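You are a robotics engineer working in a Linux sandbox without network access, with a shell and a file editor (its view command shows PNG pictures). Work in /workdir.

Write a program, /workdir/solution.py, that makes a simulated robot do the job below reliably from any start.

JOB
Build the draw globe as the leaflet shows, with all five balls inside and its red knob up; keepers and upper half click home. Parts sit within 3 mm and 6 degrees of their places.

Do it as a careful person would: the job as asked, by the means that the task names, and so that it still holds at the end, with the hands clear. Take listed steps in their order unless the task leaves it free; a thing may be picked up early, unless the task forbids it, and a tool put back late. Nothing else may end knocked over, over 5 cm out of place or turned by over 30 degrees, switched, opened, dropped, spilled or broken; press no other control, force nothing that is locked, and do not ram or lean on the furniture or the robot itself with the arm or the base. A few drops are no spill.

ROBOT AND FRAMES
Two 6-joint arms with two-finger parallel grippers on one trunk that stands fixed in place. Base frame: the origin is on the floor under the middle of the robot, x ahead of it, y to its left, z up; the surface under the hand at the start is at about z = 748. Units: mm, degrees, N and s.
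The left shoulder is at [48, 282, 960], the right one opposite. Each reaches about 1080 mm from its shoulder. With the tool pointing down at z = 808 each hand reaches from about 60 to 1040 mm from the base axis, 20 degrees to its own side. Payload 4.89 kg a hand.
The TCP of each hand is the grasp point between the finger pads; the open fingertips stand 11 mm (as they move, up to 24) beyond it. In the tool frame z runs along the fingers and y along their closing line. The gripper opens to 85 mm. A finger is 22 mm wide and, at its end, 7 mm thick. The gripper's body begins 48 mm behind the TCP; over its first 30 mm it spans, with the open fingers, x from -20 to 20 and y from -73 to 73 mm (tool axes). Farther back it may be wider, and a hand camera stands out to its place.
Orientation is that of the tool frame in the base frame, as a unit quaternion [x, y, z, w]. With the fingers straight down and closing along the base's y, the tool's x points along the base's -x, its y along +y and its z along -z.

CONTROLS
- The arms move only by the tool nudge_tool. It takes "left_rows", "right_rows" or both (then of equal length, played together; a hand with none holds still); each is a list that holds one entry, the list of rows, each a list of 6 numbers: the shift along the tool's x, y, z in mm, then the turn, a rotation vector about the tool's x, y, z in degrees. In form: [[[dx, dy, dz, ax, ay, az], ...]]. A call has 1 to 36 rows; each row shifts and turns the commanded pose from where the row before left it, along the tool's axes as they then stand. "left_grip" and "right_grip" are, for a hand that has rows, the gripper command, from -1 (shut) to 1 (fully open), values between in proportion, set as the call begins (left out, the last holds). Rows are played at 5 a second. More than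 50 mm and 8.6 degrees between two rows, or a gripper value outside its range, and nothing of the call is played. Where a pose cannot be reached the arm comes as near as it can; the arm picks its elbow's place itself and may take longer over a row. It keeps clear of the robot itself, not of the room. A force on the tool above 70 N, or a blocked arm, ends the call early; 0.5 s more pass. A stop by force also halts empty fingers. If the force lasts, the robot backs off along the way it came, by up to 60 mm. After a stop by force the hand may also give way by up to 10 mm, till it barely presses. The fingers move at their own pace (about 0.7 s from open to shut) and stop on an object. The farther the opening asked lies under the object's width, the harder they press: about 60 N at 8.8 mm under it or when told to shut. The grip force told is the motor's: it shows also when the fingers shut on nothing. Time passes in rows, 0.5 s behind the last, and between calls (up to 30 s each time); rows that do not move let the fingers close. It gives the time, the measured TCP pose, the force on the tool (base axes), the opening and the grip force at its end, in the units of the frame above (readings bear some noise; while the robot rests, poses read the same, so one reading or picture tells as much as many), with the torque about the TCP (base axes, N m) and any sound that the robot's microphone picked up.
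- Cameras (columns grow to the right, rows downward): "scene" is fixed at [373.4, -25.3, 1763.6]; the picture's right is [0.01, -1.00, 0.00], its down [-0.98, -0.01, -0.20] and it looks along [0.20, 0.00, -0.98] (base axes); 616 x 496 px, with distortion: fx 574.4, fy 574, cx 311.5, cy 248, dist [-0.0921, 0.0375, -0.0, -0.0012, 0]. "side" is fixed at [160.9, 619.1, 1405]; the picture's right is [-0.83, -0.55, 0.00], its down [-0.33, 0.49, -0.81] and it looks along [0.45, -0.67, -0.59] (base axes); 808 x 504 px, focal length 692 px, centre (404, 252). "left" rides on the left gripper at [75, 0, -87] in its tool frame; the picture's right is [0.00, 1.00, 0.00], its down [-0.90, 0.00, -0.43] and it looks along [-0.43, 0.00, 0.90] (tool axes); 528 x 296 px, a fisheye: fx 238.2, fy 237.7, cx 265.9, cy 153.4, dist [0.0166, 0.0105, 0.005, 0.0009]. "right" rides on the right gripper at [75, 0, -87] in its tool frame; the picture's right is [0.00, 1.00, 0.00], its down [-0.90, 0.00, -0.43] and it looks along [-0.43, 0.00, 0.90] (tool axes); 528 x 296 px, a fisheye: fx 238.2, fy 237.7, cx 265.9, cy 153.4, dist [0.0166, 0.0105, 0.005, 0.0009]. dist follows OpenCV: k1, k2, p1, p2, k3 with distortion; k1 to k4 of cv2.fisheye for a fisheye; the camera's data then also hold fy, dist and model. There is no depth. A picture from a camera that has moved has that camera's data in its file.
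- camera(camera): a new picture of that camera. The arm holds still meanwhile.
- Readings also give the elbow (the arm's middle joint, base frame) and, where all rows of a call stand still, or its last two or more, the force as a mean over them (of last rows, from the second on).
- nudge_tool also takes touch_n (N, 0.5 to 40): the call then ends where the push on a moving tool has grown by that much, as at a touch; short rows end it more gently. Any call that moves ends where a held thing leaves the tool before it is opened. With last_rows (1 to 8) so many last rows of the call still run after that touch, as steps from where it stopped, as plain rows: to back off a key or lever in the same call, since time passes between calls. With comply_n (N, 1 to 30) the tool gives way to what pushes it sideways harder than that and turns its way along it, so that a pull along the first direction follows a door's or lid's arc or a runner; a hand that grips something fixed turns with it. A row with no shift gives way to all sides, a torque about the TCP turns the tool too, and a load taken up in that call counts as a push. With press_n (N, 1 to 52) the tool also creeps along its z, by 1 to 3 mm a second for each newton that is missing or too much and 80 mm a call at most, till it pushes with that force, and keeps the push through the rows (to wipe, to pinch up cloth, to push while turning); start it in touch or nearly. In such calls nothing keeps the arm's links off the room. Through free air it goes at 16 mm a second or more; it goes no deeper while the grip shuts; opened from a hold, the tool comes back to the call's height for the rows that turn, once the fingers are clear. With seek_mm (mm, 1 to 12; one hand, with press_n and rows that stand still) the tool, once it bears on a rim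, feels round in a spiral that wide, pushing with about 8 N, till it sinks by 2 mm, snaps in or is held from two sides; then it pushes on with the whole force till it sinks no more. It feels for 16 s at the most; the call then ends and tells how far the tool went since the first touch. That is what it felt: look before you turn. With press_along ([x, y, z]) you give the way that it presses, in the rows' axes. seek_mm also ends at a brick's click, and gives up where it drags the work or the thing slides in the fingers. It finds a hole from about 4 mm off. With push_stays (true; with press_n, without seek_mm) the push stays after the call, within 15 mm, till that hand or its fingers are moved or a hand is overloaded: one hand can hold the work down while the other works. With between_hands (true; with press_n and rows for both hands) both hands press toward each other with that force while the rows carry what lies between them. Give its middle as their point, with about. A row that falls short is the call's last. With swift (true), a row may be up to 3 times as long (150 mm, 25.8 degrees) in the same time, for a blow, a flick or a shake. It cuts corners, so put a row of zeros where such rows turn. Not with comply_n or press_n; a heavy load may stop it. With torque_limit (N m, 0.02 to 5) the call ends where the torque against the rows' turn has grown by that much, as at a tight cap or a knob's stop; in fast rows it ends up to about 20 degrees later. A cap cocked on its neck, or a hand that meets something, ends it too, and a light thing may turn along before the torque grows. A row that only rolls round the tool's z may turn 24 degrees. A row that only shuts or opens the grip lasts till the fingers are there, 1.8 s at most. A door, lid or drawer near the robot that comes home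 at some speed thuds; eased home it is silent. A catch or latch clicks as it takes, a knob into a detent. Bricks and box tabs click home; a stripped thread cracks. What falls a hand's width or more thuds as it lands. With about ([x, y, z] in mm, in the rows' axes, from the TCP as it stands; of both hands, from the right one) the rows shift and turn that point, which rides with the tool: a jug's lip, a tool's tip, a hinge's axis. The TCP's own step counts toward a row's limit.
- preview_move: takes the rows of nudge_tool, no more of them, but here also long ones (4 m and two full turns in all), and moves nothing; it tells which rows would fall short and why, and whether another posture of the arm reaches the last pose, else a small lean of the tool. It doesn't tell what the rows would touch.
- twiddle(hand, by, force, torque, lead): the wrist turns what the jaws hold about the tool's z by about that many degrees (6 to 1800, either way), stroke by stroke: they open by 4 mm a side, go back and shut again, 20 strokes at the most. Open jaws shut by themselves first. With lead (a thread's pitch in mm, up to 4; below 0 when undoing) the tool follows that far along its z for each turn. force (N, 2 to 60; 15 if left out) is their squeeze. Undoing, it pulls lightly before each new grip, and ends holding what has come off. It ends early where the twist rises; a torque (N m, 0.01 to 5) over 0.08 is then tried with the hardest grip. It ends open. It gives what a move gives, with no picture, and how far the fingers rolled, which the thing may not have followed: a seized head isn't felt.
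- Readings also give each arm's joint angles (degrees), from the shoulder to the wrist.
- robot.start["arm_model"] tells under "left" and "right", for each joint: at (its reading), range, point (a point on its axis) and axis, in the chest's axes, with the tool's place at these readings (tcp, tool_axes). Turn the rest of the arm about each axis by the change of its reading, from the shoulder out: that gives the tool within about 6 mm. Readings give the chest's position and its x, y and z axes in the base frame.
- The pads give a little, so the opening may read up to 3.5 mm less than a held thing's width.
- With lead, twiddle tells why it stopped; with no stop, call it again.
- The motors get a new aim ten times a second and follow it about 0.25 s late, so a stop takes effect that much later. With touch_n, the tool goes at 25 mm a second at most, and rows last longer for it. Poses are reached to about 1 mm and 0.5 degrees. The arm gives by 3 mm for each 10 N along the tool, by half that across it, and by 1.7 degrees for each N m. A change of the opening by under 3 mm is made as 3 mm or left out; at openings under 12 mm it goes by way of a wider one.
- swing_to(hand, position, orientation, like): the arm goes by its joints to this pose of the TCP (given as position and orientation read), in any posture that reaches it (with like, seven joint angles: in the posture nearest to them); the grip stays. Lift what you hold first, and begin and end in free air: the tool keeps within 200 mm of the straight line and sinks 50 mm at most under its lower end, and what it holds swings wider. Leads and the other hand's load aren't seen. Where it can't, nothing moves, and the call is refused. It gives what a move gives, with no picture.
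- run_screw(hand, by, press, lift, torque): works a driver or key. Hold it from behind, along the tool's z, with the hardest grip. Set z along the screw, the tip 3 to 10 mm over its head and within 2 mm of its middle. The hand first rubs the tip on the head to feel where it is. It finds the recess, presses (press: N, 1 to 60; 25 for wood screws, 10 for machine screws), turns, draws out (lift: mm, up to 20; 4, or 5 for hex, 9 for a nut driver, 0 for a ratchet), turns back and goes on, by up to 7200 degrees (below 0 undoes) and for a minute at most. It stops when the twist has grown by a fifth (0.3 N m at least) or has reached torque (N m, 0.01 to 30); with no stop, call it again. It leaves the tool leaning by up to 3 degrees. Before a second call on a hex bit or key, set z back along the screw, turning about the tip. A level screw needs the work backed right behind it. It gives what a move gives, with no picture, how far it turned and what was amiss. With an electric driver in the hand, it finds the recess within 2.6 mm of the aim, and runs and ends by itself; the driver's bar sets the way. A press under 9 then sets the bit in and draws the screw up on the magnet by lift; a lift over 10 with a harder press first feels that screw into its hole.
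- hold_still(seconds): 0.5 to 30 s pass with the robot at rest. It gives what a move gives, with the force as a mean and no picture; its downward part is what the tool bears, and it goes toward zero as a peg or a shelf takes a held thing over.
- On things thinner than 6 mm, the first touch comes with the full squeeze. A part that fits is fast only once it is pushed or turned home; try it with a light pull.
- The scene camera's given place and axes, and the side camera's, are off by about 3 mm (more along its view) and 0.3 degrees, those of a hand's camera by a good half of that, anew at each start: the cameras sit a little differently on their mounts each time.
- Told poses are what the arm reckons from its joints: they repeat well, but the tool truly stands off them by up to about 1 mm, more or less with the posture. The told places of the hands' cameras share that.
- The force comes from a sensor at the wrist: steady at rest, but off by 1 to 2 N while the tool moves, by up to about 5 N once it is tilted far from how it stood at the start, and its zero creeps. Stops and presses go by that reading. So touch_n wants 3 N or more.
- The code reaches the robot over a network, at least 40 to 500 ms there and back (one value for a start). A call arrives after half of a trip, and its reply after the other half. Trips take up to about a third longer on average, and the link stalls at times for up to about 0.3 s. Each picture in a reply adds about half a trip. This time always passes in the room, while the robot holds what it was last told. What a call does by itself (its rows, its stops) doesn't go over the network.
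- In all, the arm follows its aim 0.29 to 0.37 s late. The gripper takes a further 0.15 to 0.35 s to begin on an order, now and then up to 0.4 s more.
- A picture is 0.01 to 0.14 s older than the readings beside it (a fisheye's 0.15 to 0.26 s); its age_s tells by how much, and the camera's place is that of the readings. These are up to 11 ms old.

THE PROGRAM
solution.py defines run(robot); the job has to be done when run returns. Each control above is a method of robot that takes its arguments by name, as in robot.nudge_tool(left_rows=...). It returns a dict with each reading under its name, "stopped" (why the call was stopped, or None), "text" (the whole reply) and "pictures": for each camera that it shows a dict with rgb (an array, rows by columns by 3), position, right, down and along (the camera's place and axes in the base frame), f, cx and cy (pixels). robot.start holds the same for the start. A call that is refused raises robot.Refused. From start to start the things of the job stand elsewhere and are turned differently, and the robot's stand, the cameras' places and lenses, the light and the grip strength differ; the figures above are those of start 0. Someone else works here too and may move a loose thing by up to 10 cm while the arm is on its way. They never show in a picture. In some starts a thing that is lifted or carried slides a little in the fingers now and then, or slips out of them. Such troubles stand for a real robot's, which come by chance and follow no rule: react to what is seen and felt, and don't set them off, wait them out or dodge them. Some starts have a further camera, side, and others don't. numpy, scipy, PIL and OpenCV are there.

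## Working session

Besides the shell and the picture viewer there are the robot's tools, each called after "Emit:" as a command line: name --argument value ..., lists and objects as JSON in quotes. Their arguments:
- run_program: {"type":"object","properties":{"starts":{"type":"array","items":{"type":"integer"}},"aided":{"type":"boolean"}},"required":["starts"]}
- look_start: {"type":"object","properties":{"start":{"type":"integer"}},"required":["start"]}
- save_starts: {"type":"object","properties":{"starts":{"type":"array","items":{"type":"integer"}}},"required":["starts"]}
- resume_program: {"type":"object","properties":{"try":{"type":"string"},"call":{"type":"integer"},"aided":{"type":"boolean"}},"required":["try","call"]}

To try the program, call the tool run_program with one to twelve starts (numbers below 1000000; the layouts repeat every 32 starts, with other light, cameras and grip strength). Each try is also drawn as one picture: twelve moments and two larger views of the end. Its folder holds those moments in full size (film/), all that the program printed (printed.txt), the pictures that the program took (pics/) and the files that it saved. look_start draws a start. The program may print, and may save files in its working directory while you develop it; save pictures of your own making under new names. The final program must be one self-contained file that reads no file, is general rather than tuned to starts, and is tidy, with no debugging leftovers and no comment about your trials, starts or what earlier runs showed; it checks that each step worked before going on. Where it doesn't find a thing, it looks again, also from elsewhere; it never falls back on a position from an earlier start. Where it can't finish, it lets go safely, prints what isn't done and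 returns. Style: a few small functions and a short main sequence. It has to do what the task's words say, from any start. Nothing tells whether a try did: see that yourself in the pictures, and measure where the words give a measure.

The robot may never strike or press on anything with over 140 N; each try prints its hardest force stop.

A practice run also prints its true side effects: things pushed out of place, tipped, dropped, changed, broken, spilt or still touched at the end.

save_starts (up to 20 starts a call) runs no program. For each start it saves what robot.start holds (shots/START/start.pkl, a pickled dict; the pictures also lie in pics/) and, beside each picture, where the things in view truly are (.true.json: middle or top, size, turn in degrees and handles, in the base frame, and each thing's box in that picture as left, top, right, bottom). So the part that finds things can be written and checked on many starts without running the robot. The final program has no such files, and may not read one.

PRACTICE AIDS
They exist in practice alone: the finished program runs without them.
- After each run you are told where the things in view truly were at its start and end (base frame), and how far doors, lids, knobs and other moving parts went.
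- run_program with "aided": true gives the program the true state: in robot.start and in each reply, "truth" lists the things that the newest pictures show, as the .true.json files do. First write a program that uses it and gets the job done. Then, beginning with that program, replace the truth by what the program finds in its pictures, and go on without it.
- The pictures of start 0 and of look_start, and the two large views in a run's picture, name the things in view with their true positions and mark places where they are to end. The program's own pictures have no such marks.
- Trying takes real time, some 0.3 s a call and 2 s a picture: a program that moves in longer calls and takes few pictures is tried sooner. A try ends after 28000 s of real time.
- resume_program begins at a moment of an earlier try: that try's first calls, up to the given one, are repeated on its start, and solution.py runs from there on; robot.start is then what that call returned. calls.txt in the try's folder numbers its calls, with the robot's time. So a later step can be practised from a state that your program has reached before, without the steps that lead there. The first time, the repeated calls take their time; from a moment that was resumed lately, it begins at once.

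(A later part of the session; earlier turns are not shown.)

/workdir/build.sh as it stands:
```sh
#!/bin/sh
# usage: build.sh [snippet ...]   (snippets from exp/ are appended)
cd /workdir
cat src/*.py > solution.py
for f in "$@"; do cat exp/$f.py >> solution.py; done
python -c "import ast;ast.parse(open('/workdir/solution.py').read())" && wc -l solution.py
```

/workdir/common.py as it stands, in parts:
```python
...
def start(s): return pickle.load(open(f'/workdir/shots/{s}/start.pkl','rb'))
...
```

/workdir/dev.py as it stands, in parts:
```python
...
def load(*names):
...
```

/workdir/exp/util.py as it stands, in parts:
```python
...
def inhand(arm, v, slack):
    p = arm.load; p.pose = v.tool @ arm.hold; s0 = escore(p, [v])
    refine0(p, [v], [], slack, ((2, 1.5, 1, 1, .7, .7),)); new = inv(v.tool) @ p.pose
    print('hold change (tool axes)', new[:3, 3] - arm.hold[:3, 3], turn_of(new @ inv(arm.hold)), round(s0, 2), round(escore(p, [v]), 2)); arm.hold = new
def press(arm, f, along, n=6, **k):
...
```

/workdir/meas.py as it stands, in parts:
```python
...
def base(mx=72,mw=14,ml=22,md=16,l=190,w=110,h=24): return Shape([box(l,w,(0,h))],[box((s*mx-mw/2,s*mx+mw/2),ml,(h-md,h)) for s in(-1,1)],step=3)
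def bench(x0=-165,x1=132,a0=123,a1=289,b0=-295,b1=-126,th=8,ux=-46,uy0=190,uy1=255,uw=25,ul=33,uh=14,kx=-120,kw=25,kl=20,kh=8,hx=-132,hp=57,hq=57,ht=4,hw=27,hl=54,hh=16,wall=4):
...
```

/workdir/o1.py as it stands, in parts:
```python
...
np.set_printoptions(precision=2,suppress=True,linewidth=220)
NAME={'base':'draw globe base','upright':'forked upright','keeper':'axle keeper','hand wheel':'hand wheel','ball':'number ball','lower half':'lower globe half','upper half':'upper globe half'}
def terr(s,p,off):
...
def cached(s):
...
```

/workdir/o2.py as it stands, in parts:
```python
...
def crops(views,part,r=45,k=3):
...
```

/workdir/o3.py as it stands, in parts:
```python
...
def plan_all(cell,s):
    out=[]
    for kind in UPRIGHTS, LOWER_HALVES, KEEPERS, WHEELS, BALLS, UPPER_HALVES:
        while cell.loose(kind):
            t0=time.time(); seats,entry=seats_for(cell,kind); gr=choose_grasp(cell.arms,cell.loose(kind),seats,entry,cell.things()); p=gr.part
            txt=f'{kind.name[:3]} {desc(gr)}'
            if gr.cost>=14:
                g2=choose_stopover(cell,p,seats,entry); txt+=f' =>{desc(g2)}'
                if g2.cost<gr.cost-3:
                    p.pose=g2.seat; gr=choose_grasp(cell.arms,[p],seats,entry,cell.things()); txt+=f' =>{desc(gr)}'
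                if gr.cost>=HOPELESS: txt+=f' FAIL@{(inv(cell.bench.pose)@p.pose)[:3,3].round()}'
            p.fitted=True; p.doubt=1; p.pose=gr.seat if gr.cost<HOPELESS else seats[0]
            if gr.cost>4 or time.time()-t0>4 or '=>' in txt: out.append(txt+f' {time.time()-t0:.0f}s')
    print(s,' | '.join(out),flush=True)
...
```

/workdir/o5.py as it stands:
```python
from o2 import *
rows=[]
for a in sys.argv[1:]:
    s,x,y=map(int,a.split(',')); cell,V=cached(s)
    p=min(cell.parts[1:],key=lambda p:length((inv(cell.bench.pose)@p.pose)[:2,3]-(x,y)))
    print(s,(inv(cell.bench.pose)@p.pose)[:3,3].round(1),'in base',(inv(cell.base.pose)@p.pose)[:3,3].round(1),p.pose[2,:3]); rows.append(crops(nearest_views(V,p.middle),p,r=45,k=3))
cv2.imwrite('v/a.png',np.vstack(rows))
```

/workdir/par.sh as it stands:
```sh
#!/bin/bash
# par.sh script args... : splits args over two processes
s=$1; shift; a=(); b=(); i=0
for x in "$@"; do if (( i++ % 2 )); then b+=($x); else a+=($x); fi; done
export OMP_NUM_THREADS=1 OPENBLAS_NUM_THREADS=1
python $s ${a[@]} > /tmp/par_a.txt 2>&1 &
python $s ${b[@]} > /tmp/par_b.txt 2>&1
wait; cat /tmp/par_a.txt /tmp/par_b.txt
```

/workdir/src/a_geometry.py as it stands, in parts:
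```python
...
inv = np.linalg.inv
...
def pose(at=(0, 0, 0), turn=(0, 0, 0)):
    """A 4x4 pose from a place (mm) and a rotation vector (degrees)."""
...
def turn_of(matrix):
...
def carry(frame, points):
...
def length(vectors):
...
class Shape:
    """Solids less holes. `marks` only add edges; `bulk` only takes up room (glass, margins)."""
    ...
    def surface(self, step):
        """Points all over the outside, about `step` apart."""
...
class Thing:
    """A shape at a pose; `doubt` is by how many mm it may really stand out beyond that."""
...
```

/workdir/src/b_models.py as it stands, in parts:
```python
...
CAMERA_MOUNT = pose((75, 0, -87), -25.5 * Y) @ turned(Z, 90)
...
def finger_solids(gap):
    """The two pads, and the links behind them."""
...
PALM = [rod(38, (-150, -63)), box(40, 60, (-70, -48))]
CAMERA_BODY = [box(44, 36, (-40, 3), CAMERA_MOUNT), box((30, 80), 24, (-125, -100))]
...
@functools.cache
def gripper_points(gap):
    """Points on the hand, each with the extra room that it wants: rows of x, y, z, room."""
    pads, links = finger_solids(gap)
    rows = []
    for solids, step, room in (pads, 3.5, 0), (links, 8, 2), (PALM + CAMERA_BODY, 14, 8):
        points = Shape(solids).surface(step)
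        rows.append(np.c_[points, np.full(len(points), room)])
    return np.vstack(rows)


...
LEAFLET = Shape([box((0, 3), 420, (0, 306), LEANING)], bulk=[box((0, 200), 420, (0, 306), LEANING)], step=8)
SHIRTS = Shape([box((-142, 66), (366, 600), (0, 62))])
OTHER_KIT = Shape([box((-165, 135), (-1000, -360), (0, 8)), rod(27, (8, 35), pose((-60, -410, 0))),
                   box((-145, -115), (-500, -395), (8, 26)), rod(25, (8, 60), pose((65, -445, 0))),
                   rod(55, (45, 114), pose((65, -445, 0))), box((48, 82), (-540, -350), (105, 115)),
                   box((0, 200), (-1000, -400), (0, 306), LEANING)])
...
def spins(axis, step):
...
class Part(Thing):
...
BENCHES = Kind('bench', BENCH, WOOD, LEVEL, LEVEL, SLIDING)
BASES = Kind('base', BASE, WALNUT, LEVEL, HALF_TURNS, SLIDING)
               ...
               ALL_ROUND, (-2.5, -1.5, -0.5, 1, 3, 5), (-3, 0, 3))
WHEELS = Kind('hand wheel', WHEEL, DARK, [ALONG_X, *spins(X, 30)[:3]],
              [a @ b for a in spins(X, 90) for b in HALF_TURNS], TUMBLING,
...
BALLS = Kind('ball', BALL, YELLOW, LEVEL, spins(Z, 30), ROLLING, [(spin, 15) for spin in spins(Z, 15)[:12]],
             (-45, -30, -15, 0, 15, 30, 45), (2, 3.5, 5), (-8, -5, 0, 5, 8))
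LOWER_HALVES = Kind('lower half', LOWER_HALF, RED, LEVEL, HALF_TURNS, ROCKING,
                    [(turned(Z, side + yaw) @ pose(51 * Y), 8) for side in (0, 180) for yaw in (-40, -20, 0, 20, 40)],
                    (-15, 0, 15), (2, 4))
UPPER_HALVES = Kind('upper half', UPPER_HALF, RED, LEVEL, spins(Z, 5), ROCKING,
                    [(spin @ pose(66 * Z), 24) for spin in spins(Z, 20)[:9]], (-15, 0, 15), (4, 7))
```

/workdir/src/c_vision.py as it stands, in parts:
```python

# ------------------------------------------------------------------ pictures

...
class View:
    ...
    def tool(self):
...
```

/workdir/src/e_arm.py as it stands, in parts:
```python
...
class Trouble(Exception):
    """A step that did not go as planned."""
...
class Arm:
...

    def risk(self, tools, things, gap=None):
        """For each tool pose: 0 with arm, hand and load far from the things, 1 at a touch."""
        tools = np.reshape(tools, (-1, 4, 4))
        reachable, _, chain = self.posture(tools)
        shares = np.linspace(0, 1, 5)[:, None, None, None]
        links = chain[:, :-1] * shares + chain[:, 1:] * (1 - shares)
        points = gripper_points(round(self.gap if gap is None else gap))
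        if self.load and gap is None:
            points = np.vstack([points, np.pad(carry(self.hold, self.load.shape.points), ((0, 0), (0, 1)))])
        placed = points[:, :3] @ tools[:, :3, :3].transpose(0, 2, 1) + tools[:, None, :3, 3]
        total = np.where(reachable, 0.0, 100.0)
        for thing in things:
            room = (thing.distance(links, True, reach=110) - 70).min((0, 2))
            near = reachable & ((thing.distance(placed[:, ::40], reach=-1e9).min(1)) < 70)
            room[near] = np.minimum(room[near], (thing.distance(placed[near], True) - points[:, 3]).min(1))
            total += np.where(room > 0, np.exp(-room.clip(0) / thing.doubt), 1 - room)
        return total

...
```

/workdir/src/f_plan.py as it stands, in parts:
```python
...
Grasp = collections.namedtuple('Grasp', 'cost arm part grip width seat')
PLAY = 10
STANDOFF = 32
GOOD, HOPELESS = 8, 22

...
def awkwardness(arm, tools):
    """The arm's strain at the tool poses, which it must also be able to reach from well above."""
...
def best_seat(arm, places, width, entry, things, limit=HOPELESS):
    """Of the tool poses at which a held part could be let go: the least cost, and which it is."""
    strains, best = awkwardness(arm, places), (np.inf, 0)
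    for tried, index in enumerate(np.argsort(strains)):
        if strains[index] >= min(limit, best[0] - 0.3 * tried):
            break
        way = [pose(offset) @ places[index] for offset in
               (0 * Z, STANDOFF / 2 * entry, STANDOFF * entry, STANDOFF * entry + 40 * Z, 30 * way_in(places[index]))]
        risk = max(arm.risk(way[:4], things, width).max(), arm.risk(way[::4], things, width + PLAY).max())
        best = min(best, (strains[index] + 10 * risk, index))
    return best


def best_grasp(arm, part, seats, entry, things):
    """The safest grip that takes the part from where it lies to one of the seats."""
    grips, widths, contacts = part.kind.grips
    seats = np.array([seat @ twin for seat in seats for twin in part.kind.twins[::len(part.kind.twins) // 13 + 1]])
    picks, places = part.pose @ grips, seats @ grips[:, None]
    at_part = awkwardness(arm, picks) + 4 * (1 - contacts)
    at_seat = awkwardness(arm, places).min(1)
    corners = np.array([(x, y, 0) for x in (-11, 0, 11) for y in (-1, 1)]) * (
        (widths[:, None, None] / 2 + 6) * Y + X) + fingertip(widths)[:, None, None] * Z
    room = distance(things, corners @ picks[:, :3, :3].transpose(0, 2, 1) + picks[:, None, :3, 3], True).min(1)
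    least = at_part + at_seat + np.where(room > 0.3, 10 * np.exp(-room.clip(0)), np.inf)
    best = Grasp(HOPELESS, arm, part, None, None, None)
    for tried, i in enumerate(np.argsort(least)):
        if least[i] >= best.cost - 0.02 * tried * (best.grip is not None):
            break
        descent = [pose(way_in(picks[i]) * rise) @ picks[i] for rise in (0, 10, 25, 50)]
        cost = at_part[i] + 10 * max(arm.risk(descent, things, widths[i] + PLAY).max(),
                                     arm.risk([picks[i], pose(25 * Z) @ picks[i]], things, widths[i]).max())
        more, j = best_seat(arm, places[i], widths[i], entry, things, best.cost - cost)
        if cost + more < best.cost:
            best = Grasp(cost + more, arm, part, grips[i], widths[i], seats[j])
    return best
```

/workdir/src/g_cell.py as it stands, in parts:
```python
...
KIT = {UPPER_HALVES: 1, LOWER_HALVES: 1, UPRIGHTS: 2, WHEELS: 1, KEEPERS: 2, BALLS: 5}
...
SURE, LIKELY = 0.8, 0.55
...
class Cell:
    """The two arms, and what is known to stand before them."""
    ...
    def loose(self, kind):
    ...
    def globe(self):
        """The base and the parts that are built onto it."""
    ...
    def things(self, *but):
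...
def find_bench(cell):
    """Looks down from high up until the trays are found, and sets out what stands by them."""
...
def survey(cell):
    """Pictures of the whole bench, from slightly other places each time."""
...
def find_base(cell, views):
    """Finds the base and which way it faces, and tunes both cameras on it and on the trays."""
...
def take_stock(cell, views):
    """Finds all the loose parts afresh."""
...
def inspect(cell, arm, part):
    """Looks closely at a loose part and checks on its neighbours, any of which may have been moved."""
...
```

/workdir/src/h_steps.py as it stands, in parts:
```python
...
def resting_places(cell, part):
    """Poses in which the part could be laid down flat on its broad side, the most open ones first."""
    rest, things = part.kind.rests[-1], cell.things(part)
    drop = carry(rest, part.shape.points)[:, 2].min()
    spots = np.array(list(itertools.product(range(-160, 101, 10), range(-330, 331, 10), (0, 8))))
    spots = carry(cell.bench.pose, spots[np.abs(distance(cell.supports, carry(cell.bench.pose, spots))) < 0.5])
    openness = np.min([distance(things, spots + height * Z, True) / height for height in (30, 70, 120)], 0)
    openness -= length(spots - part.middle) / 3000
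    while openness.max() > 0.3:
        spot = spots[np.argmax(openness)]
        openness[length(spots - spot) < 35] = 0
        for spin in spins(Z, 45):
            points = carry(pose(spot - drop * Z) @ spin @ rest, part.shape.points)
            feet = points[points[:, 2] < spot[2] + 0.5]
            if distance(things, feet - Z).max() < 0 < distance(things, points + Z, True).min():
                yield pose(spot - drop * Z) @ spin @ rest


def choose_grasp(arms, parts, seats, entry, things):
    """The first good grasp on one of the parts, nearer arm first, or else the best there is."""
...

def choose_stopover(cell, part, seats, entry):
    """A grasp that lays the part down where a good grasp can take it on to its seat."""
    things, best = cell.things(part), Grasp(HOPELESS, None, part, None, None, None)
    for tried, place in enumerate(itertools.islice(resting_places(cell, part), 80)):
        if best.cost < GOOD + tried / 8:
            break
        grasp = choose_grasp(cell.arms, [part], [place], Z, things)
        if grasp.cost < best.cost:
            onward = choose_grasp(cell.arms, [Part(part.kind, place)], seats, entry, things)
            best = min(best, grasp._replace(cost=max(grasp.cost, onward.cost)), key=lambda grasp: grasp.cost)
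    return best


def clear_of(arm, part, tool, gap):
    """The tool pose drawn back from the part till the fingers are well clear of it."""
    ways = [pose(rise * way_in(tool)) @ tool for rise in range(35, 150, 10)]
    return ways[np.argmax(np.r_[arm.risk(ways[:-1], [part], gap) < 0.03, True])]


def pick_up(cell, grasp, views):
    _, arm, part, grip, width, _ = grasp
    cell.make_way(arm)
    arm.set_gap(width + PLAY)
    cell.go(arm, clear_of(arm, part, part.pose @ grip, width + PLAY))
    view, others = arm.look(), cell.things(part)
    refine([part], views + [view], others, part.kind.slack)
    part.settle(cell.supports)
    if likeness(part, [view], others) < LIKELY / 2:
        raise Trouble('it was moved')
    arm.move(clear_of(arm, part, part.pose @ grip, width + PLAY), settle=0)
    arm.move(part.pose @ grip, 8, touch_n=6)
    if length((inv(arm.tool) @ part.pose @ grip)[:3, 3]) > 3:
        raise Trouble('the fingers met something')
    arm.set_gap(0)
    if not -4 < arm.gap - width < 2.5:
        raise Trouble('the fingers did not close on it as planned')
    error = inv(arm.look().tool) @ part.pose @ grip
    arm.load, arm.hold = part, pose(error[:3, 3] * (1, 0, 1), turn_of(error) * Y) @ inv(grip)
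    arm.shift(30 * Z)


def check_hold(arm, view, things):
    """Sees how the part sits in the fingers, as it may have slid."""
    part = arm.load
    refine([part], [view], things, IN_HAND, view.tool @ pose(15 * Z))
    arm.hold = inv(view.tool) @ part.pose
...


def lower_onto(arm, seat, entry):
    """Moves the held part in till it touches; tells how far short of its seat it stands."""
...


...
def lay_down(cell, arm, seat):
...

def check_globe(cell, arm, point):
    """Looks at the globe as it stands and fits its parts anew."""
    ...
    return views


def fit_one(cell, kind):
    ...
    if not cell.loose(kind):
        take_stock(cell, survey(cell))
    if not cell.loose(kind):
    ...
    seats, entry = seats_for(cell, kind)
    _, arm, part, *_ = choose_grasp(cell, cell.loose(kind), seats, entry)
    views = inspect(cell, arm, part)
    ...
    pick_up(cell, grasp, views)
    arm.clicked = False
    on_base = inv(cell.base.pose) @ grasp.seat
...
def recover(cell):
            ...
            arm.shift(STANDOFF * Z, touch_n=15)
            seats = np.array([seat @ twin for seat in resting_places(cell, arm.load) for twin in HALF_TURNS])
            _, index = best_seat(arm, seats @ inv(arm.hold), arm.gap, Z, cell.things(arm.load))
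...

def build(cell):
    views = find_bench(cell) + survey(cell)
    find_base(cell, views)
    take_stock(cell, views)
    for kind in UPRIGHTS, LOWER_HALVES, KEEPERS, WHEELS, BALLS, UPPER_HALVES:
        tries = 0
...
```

View /workdir/v/a.png

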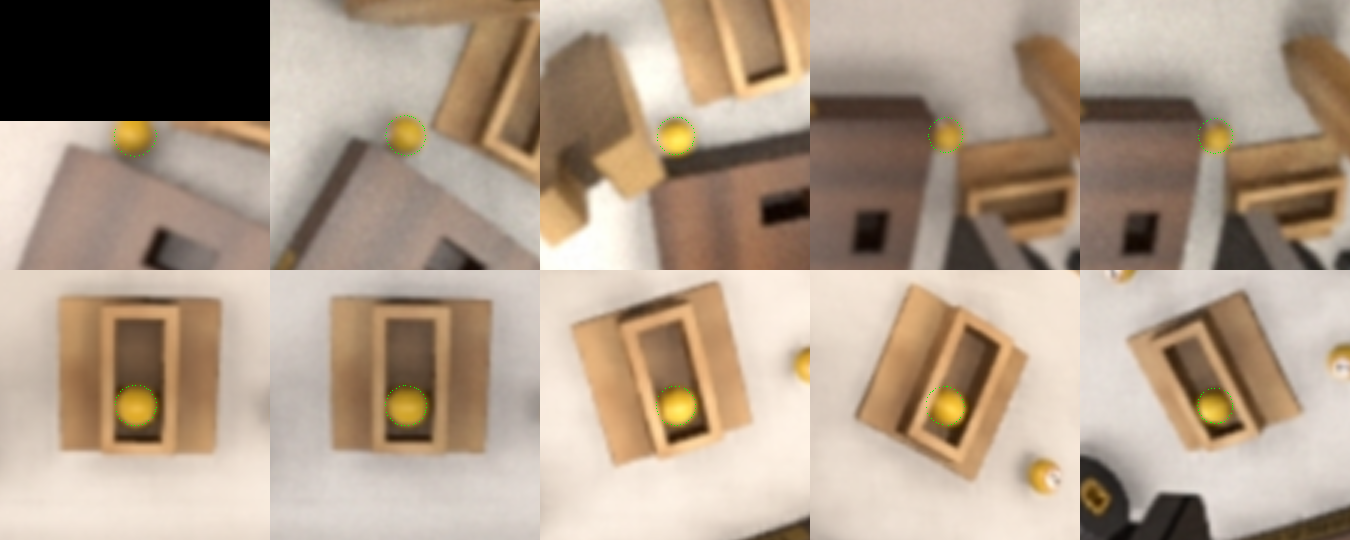

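```bash
cd /workdir
python - <<'EOF'
p='src/b_models.py'; s=open(p).read()
s=s.replace('''def gripper_points(gap):
    """Points on the hand, each with the extra room that it wants: rows of x, y, z, room."""
    pads, links = finger_solids(gap)
    rows = []
    for solids, step, room in (pads, 3.5, 0), (links, 8, 2), (PALM + CAMERA_BODY, 14, 8):
        points = Shape(solids).surface(step)
''','''def gripper_points(gap, coarseness=1):
    """Points on the hand, each with the extra room that it wants: rows of x, y, z, room."""
    pads, links = finger_solids(gap)
    rows = []
    for solids, step, room in (pads, 3.5, 0), (links, 8, 2), (PALM + CAMERA_BODY, 14, 8):
        points = Shape(solids).surface(step * coarseness)
''')
open(p,'w').write(s)
p='src/e_arm.py'; s=open(p).read()
s=s.replace("def risk(self, tools, things, gap=None):","def risk(self, tools, things, gap=None, coarseness=1):")
s=s.replace("points = gripper_points(round(self.gap if gap is None else gap))","points = gripper_points(round(self.gap if gap is None else gap), coarseness)")
s=s.replace("placed[:, ::40], reach=-1e9","placed[:, ::len(points) // 35], reach=-1e9")
open(p,'w').write(s)
p='src/f_plan.py'; s=open(p).read()
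a=s.index("    at_seat = "); b=s.index("    best = Grasp(HOPELESS")
s=s[:a]+'''    least = at_part + awkwardness(arm, places).min(1)
    for width in set(widths):
        some = (widths == width) & (least < HOPELESS)
        least[some] += 10 * arm.risk(picks[some], things, width + PLAY, 3)
'''+s[b:]
s=s.replace("GOOD, HOPELESS = 8, 22","GOOD, FAIR, HOPELESS = 8, 11, 22")
s=s.replace("for tried, i in enumerate(np.argsort(least)):","for tried, i in enumerate(np.argsort(least)[:200]):")
open(p,'w').write(s)
p='src/h_steps.py'; s=open(p).read()
s=s.replace("""    for tried, place in enumerate(itertools.islice(resting_places(cell, part), 80)):
        if best.cost < GOOD + tried / 8:
""","""    least = choose_grasp(cell.arms, [part], [pose(300 * Z) @ part.pose], Z, things).cost
    for tried, place in enumerate(itertools.islice(resting_places(cell, part), 80)):
        if best.cost <= max(least, GOOD + tried / 8):
""")
a=s.index("    _, arm, part, *_ = choose_grasp"); b=s.index("    arm.clicked = False")
s=s[:a]+'''    _, arm, part, *_ = choose_grasp(cell.arms, cell.loose(kind), seats, entry, cell.things())
    views = inspect(cell, arm, part)
    grasp = direct = choose_grasp(cell.arms, [part], seats, entry, cell.things())
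    if direct.cost > FAIR and (stopover := choose_stopover(cell, part, seats, entry)).cost < direct.cost - 2:
        grasp = stopover
    if grasp.cost >= HOPELESS:
        raise Trouble('there is no room to grasp it')
    if grasp.arm is not arm:
        arm, views = grasp.arm, inspect(cell, grasp.arm, part)
    pick_up(cell, grasp, views)
    if grasp is not direct:
        return lay_down(cell, arm, grasp.seat)

'''+s[b:]
s=s.replace("for seat in resting_places(cell, arm.load) for twin","for seat in itertools.islice(resting_places(cell, arm.load), 40) for twin")
open(p,'w').write(s)
EOF
sed -i 's/if gr.cost>=14:/if gr.cost>FAIR:/; s/if g2.cost<gr.cost-3/if g2.cost<gr.cost-2/' o3.py
python -c "
from o1 import *
print(len(gripper_points(25)),len(gripper_points(25,3)))"
time timeout 570 ./par.sh o3.py 1 3 5 8 9 14 15 16 17 21 24 27; sed -n 1,12p runs/014_start12/calls.txt; tail -3 runs/014_start12/calls.txt; ls runs/014_start12 runs/014_start12/pics | head -30
```

```text
1003 148
1 upr l9 t11/45 0s | kee X =>r14 t21/75 =>l6 t45/45 85s | kee X =>l6 t0/0 =>l6 t60/30 2s | bal r2 t0/0 11s | bal l2 t0/0 11s | bal l2 t0/0 11s | bal r12 t0/0 =>r2 t15/15 =>r2 t0/0 18s
5 kee l6 t45/45 0s | kee r12 t30/60 =>l7 t15/15 =>l7 t60/30 12s
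9 kee r14 t49/60 =>l6 t20/15 =>l6 t45/45 7s | kee X =>l6 t0/0 =>l6 t45/45 2s
15 kee X =>l6 t0/0 =>l6 t45/45 2s | kee X =>l6 t0/0 =>l6 t45/45 1s | bal l4 t0/0 3s
17 upr l6 t51/30 0s | kee l6 t45/45 0s | kee X =>l6 t15/30 =>l6 t60/30 2s | han l4 t45/45 1s | bal r4 t0/0 1s | bal r7 t0/0 5s | bal l2 t0/0 14s | bal r2 t0/0 14s | bal r15 t0/0 =>r5 t0/0 =>r2 t0/0 32s
24 kee l6 t45/45 1s | kee X =>l10 t30/60 =>l8 t45/45 15s | bal l2 t0/0 4s | bal X =>X FAIL@[-120.   -2.   11.] 8s
3 kee l6 t45/45 1s | kee l7 t60/30 0s | bal l20 t15/15 =>r4 t15/15 =>r2 t0/0 15s | bal X =>X FAIL@[-93. -40.   8.] 2s
8 kee r6 t45/45 0s | kee X =>r15 t15/75 =>l6 t45/45 43s
14 upr r5 t4/60 0s | kee l6 t45/45 0s | kee X =>r9 t15/15 =>r9 t45/45 13s | bal l2 t0/0 19s | bal l3 t0/0 19s | bal l12 t30/30 =>l2 t15/15 =>l2 t0/0 23s | bal l14 t30/30 =>l2 t15/15 =>l2 t0/0 11s
16 kee X =>X FAIL@[-70.  31.   8.] 1s | kee X =>X FAIL@[-69. -34.   8.] 1s | bal l7 t0/0 3s | bal l2 t0/0 14s | bal l2 t0/0 15s | bal r12 t30/30 =>r2 t15/15 =>r2 t0/0 19s
21 kee l6 t42/45 0s | kee X =>l6 t4/0 =>l6 t60/30 6s | han r4 t45/45 0s
27 kee X =>l6 t16/0 =>l6 t45/45 3s | kee X =>l6 t3/0 =>r6 t45/45 1s | bal r3 t0/0 8s | bal r2 t0/0 9s | bal l2 t0/0 9s | bal r10 t0/0 13s
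1 4.1 s nudge_tool
2 6.8 s nudge_tool
3 7.1 s camera
4 11.4 s nudge_tool
5 11.7 s camera
6 18.4 s nudge_tool
7 18.8 s camera
8 27.1 s nudge_tool
9 27.4 s camera
10 36.5 s nudge_tool
11 36.9 s camera
12 39.2 s nudge_tool
270 660.4 s camera
271 667.5 s nudge_tool
272 667.8 s camera
runs/014_start12:
calls.txt
film
film.png
pics
printed.txt
solution.py

runs/014_start12/pics:
297_left.json
297_left.png
298_right.json
298_right.png
299_left.json
299_left.png
303_left.json
303_left.png
305_left.json
305_left.png
307_left.json
307_left.png
309_left.json
309_left.png
310_side.json
310_side.png
317_left.json
317_left.png
320_left.json
320_left.png
321_side.json
real	5m1.447s
user	9m38.281s
sys	0m2.688s
```

```bash
cd /workdir && python - <<'EOF'
p='src/f_plan.py'; s=open(p).read()
s=s.replace('''    strains, best = awkwardness(arm, places), (np.inf, 0)
    for tried, index in enumerate(np.argsort(strains)):
        if strains[index] >= min(limit, best[0] - 0.3 * tried):
''','''    strains, best = awkwardness(arm, places), (np.inf, 0)
    least = strains + 10 * arm.risk(places, things, width + PLAY, 3)
    for tried, index in enumerate(np.argsort(least)):
        if least[index] >= min(limit, best[0] - 0.5 * tried):
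''')
open(p,'w').write(s)
p='src/h_steps.py'; s=open(p).read()
a=s.index("def choose_stopover"); b=s.index("def clear_of")
s=s[:a]+'''def choose_stopover(cell, part, seats, entry):
    """A grasp that lays the part down where a good grasp can take it on to its seat."""
    things = cell.things(part)
    places = (place for place in itertools.islice(resting_places(cell, part), 120)
              if choose_grasp(cell.arms, [Part(part.kind, place)], seats, entry, things).cost < GOOD)
    best = Grasp(HOPELESS, None, part, None, None, None)
    while best.cost > GOOD and (some := list(itertools.islice(places, 8))):
        best = min(best, choose_grasp(cell.arms, [part], some, Z, things), key=lambda grasp: grasp.cost)
    return best


'''+s[b:]
s=s.replace("""        for spin in spins(Z, 45):
            points = carry(pose(spot""","""        for spin in spins(Z, 360 if part.kind is BALLS else 45):
            points = carry(pose(spot""")
open(p,'w').write(s)
EOF
time timeout 570 ./par.sh o3.py 1 3 5 8 9 14 15 16 17 21 27
```

```text
1 upr l9 t11/45 0s | kee X =>r14 t21/75 =>l6 t45/45 65s | kee X =>l2 t0/0 =>l7 t60/30 29s | bal r2 t0/0 11s | bal l2 t0/0 10s | bal l2 t0/0 10s | bal r12 t0/0 =>r2 t15/15 =>l2 t0/0 28s
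5 kee l6 t45/45 0s | kee r12 t30/60 =>l3 t0/0 =>r6 t45/45 28s
9 kee r14 t49/60 =>l3 t20/15 =>r6 t45/45 16s | kee X =>l2 t0/0 =>l6 t45/45 9s
15 kee X =>l4 t0/0 =>l6 t45/45 9s | kee X =>l3 t0/0 =>l7 t45/45 13s | bal l4 t0/0 3s
17 upr l6 t51/30 0s | kee l6 t45/45 0s | kee X =>l3 t15/30 =>l7 t60/30 59s | han l4 t45/45 1s | bal r4 t0/0 1s | bal r7 t0/0 5s | bal l2 t0/0 10s | bal r2 t0/0 10s | bal r15 t0/0 =>r4 t0/0 =>r2 t0/0 34s
27 kee X =>l2 t16/0 =>l6 t45/45 8s | kee X =>l2 t3/0 =>r7 t60/30 27s | bal r3 t0/0 8s | bal r2 t0/0 9s | bal l2 t0/0 8s | bal r10 t0/0 12s
3 kee l6 t45/45 1s | kee l7 t60/30 0s | bal l20 t15/15 =>r4 t15/15 =>r2 t0/0 23s | bal X =>X FAIL@[-93. -40.   8.] 130s
8 kee r6 t45/45 0s | kee X =>r15 t15/75 =>l6 t45/45 72s
14 upr r5 t4/60 0s | kee l6 t45/45 1s | kee X =>r3 t15/15 =>r7 t45/45 19s | bal l2 t0/0 24s | bal l3 t0/0 24s | bal l12 t30/30 =>l2 t15/15 =>l2 t0/0 35s | bal l14 t30/30 =>l2 t15/15 =>l2 t0/0 21s
16 kee X =>r3 t0/0 =>r6 t45/45 17s | kee X =>r2 t0/0 =>r7 t60/30 27s | bal l7 t0/0 3s | bal l2 t0/0 11s | bal l2 t0/0 12s | bal r12 t30/30 =>r2 t15/15 =>r2 t0/0 32s
21 kee l6 t42/45 0s | kee X =>l2 t4/0 =>l6 t60/30 26s | han r4 t45/45 1s
real	8m28.104s
user	15m49.772s
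sys	0m7.592s
```

```bash
cd /workdir && cat > exp/log.py <<'EOF'


# ================================================================== DEV ONLY: logging and resuming
import os, pickle, sys, time, json, traceback
np.set_printoptions(precision=1, suppress=True, linewidth=200, floatmode='fixed')
NAME = {'base': 'draw globe base', 'upright': 'forked upright', 'keeper': 'axle keeper', 'hand wheel': 'hand wheel', 'ball': 'number ball', 'lower half': 'lower globe half', 'upper half': 'upper globe half'}
class D: calls = 0; t = 0; truth = []; cell = None; last = None; t0 = time.time(); views = []
def LOG(*a):
    with open('log.txt', 'a') as f: print(f'[{D.calls} {D.t:.0f}s]', *a, file=f)
class Proxy:
    def __init__(s, r): s._r = r; s.start = r.start; s.Refused = r.Refused
    def __getattr__(s, n):
        def call(**k):
            out = getattr(s._r, n)(**k); D.calls += 1; D.t = out.get('t', D.t)
            if n == 'camera':
                D.truth = out.get('truth') or []
                D.last = out['pictures'][k['camera']]
            if out.get('stopped') or out.get('heard'): LOG('   ', n, 'stopped:', str(out.get('stopped'))[:150], '| heard:', out.get('heard'))
            return out
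        return call
def terr(p):
    T = [t for t in D.truth if t['name'] == NAME.get(p.kind.name)]
    if not T: return ''
    t = min(T, key=lambda t: length(t['centre'] - p.middle)); tilt = np.degrees(np.arccos(p.pose[2, 2].clip(-1, 1)))
    top = carry(p.pose, p.shape.points); c = (top.min(0) + top.max(0)) / 2
    return f"err{c - t['centre']} tilt {tilt:.0f}/{t.get('tilt')} yaw {np.degrees(np.arctan2(p.pose[1,0],p.pose[0,0])):.0f}/{t.get('yaw')}"
def state(cell):
    return dict(bench=cell.bench and cell.bench.pose, around=[t.pose for t in cell.around], parts=[(p.kind.name, p.pose, p.fitted) for p in cell.parts],
                arms=[(a.mount, a.offset, a.bias, a.tool) for a in cell.arms])
def restore(cell, d):
    K = {k.name: k for k in [*KIT, BASES]}
    cell.bench = Part(BENCHES, d['bench']); cell.bench.doubt = 1; cell.table.pose = d['bench']
    cell.around = [Thing(sh, w, db) for sh, w, db in zip((SHIRTS, OTHER_KIT, LEAFLET), d['around'], (4, 3, 4))]
    cell.parts = [Part(K[n], w) for n, w, f in d['parts']]; cell.base = cell.parts[0]
    for p, (n, w, f) in zip(cell.parts, d['parts']): p.fitted, p.doubt = f, 1 if f else p.doubt
    for a, (m, o, b, t) in zip(cell.arms, d['arms']): a.mount, a.offset, a.bias, a.tool = m, o, b, t
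def wrap(name, after=None, before=None, owner=None):
    f = getattr(owner, name) if owner else globals()[name]
    def g(*a, **k):
        b = before(*a, **k) if before else None
        out = f(*a, **k)
        if after: after(out, b, *a, **k)
        return out
    setattr(owner, name, g) if owner else globals().__setitem__(name, g)
def _fit(cell, kind):
    os.makedirs('st', exist_ok=True); pickle.dump(state(cell), open(f'st/{D.calls}.pkl', 'wb')); LOG(f'== {kind.name} (real {time.time()-D.t0:.0f}s cpu {time.process_time():.0f}s)')
def _look(v, b, arm):
    os.makedirs('st', exist_ok=True)
    pickle.dump((arm.name, D.last, arm.gap, state(D.cell), arm.load and D.cell.parts.index(arm.load), D.truth), open(f'st/v{D.calls}.pkl', 'wb')); v.n = D.calls
def _like(out, b, part, views, others):
    who = sys._getframe(2).f_code.co_name
    if who != 'find' and not (who == 'inspect' and not out < SURE): LOG(f'    like {who} {part.kind.name} {out:.2f}', terr(part))
tl = lambda T: np.degrees(np.arccos(-T[2, 2].clip(-1, 1)))
def _pick(cell, g, views): LOG(f'  pick {g.arm.name} cost {g.cost:.1f} tilt {tl(g.part.pose@g.grip):.0f}/{tl(g.seat@g.grip):.0f} w {g.width} at', (inv(cell.bench.pose) @ g.part.pose)[:3, 3], 'up', g.part.pose[2, :3])
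def delta(a, b): e = inv(a) @ b; return np.r_[e[:3, 3], turn_of(e)]
class Trouble(Exception):
    def __init__(s, m): super().__init__(m); LOG('!! TROUBLE', m, 'in', [f.name for f in traceback.extract_stack()[-5:-1]])
wrap('fit_one', before=_fit); wrap('look', _look, owner=Arm); wrap('likeness', _like)
wrap('pick_up', lambda o, b, c, g, v: LOG(f'  held gap {g.arm.gap:.1f}'), _pick)
wrap('check_hold', lambda o, b, arm, *a: LOG('    hold change', np.r_[(arm.hold - b)[:3, 3], turn_of(arm.hold @ inv(b))]), lambda arm, *a: arm.hold)
wrap('lower_onto', lambda o, b, arm, *a: LOG(f'    short {o:.1f} F', arm.force))
wrap('press', lambda o, b, arm, f, *a, **k: LOG(f'    press {f} moved', arm.tool[:3, 3] - b, 'F', arm.force, 'clicked', arm.clicked), lambda arm, *a, **k: arm.tool[:3, 3].copy(), owner=Arm)
wrap('take_stock', lambda o, b, cell, v: LOG('  stock', *[f'{p.kind.name[:3]}{(inv(cell.bench.pose) @ p.pose)[:3, 3].round().astype(int)}' for p in cell.parts]))
wrap('find_base', lambda o, b, cell, v: LOG('  calib', *[np.r_[delta(CAMERA_MOUNT, a.mount), a.offset] for a in cell.arms], terr(cell.base)))
wrap('check_globe', lambda o, b, cell, *a: LOG('    globe', *[f'{p.kind.name[:3]}{delta(cell.base.pose, p.pose)}' for p in cell.globe[-1:]], 'base moved', delta(b, cell.base.pose)), lambda cell, *a: cell.base.pose)
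_init, _run, _prepare = Cell.__init__, run, prepare
def _cell(s, robot): _init(s, robot); D.cell = s
Cell.__init__ = _cell
def prepare(cell):
    if cell.arms[0].robot.start.get('pictures') and cell.arms[0].robot.start['t'] < 1: return _prepare(cell)
    folder, call = open('/workdir/resume.txt').read().split(); D.calls = int(call)
    restore(cell, pickle.load(open(f'/workdir/runs/{folder}/st/{call}.pkl', 'rb')))
    for a in cell.arms: a.tool = a.measured
def run(robot):
    try: _run(Proxy(robot))
    except Exception: LOG(traceback.format_exc()); raise
    LOG(f'END real {time.time()-D.t0:.0f}s cpu {time.process_time():.0f}s')
EOF
python - <<'EOF'
p='/workdir/src/h_steps.py'; s=open(p).read()
s=s.replace('''def build(cell):
    views = find_bench(cell) + survey(cell)
    find_base(cell, views)
    take_stock(cell, views)
''','''def prepare(cell):
    views = find_bench(cell) + survey(cell)
    find_base(cell, views)
    take_stock(cell, views)


def build(cell):
    prepare(cell)
''')
open(p,'w').write(s)
EOF
./build.sh log
```

```text
1414 solution.py
```

Emit:
run_program --starts '[5]' --aided true

```text
start 5: the program crashed; ended at 660 s after 292 calls; force stops 0; side effects: none; picture: runs/017_start5/film.png
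truly, at the start (base frame, mm): draw globe base middle [690.0, -70.0, 752.0], turned -90.0 degrees; forked upright middle [634.0, 79.0, 807.0], turned 93.0 degrees; forked upright middle [586.0, -136.0, 799.0], turned -51.0 degrees; lower globe half middle [755.0, 138.0, 779.0], turned -90.0 degrees; number ball middle [618.0, 139.0, 755.0], turned -169.0 degrees; number ball middle [598.0, -415.0, 747.0], turned -4.0 degrees; number ball middle [591.0, -17.0, 747.0], turned 62.0 degrees; number ball middle [496.0, -119.0, 747.0], turned 139.0 degrees; number ball middle [488.0, -250.0, 747.0], turned 162.0 degrees; hand wheel middle [656.0, 258.0, 761.0], turned 66.0 degrees; axle keeper middle [534.0, 245.0, 748.0], turned 76.0 degrees; axle keeper middle [574.0, 96.0, 756.0], turned -89.0 degrees; upper globe half middle [682.0, -279.0, 785.0], turned -91.0 degrees; folded blue t-shirt middle [656.0, 408.0, 791.0], turned -90.0 degrees; folded blue t-shirt middle [658.0, 415.0, 771.0], turned -89.0 degrees; folded blue t-shirt middle [646.0, 409.0, 750.0], turned -91.0 degrees
truly, at the end (base frame, mm): draw globe base middle [690.0, -70.0, 752.0], turned -90.0 degrees; forked upright middle [691.0, 3.0, 805.0], turned 90.0 degrees; forked upright middle [690.0, -143.0, 805.0], turned -90.0 degrees; lower globe half middle [690.0, -70.0, 825.0], turned -90.0 degrees; number ball middle [618.0, 139.0, 755.0], turned -169.0 degrees; number ball middle [598.0, -415.0, 747.0], turned -4.0 degrees; number ball middle [591.0, -17.0, 747.0], turned 62.0 degrees; number ball middle [496.0, -119.0, 747.0], turned 139.0 degrees; number ball middle [488.0, -250.0, 747.0], turned 162.0 degrees; hand wheel middle [656.0, 258.0, 761.0], turned 66.0 degrees; axle keeper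 middle [691.0, 3.0, 867.0], turned 89.0 degrees; axle keeper middle [688.0, 117.0, 756.0], turned -135.0 degrees; upper globe half middle [682.0, -279.0, 785.0], turned -91.0 degrees; folded blue t-shirt middle [656.0, 408.0, 791.0], turned -90.0 degrees; folded blue t-shirt middle [646.0, 409.0, 750.0], turned -91.0 degrees; folded blue t-shirt middle [658.0, 415.0, 771.0], turned -89.0 degrees
keeper: it was moved
keeper: the base is not where it was
keeper: the base is not where it was
keeper: the base is not where it was
keeper: the base is not where it was
keeper: the base is not where it was
keeper: the base is not where it was
Stopped, as a keeper could not be fitted. Not fitted: upper half, hand wheel, keeper, ball.
Traceback (most recent call last):
  File "solution.py", line 1412, in run
    try: _run(Proxy(robot))
         ~~~~^^^^^^^^^^^^^^
  File "solution.py", line 1337, in run
    cell.park(arm)
    ~~~~~~~~~^^^^^
  File "solution.py", line 968, in park
    self.go(arm, goal)
    ~~~~~~~^^^^^^^^^^^
  File "solution.py", line 961, in go
    if not arm.play(arm.route(goal, self.things(arm.load), self.overhead)):
                    ~~~~~~~~~^^^^^^^^^^^^^^^^^^^^^^^^^^^^^^^^^^^^^^^^^^^^
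  File "solution.py", line 843, in route
    raise Trouble(f'the {self.name} arm has no clear way')
<run_path>.Trouble: the left arm has no clear way
```

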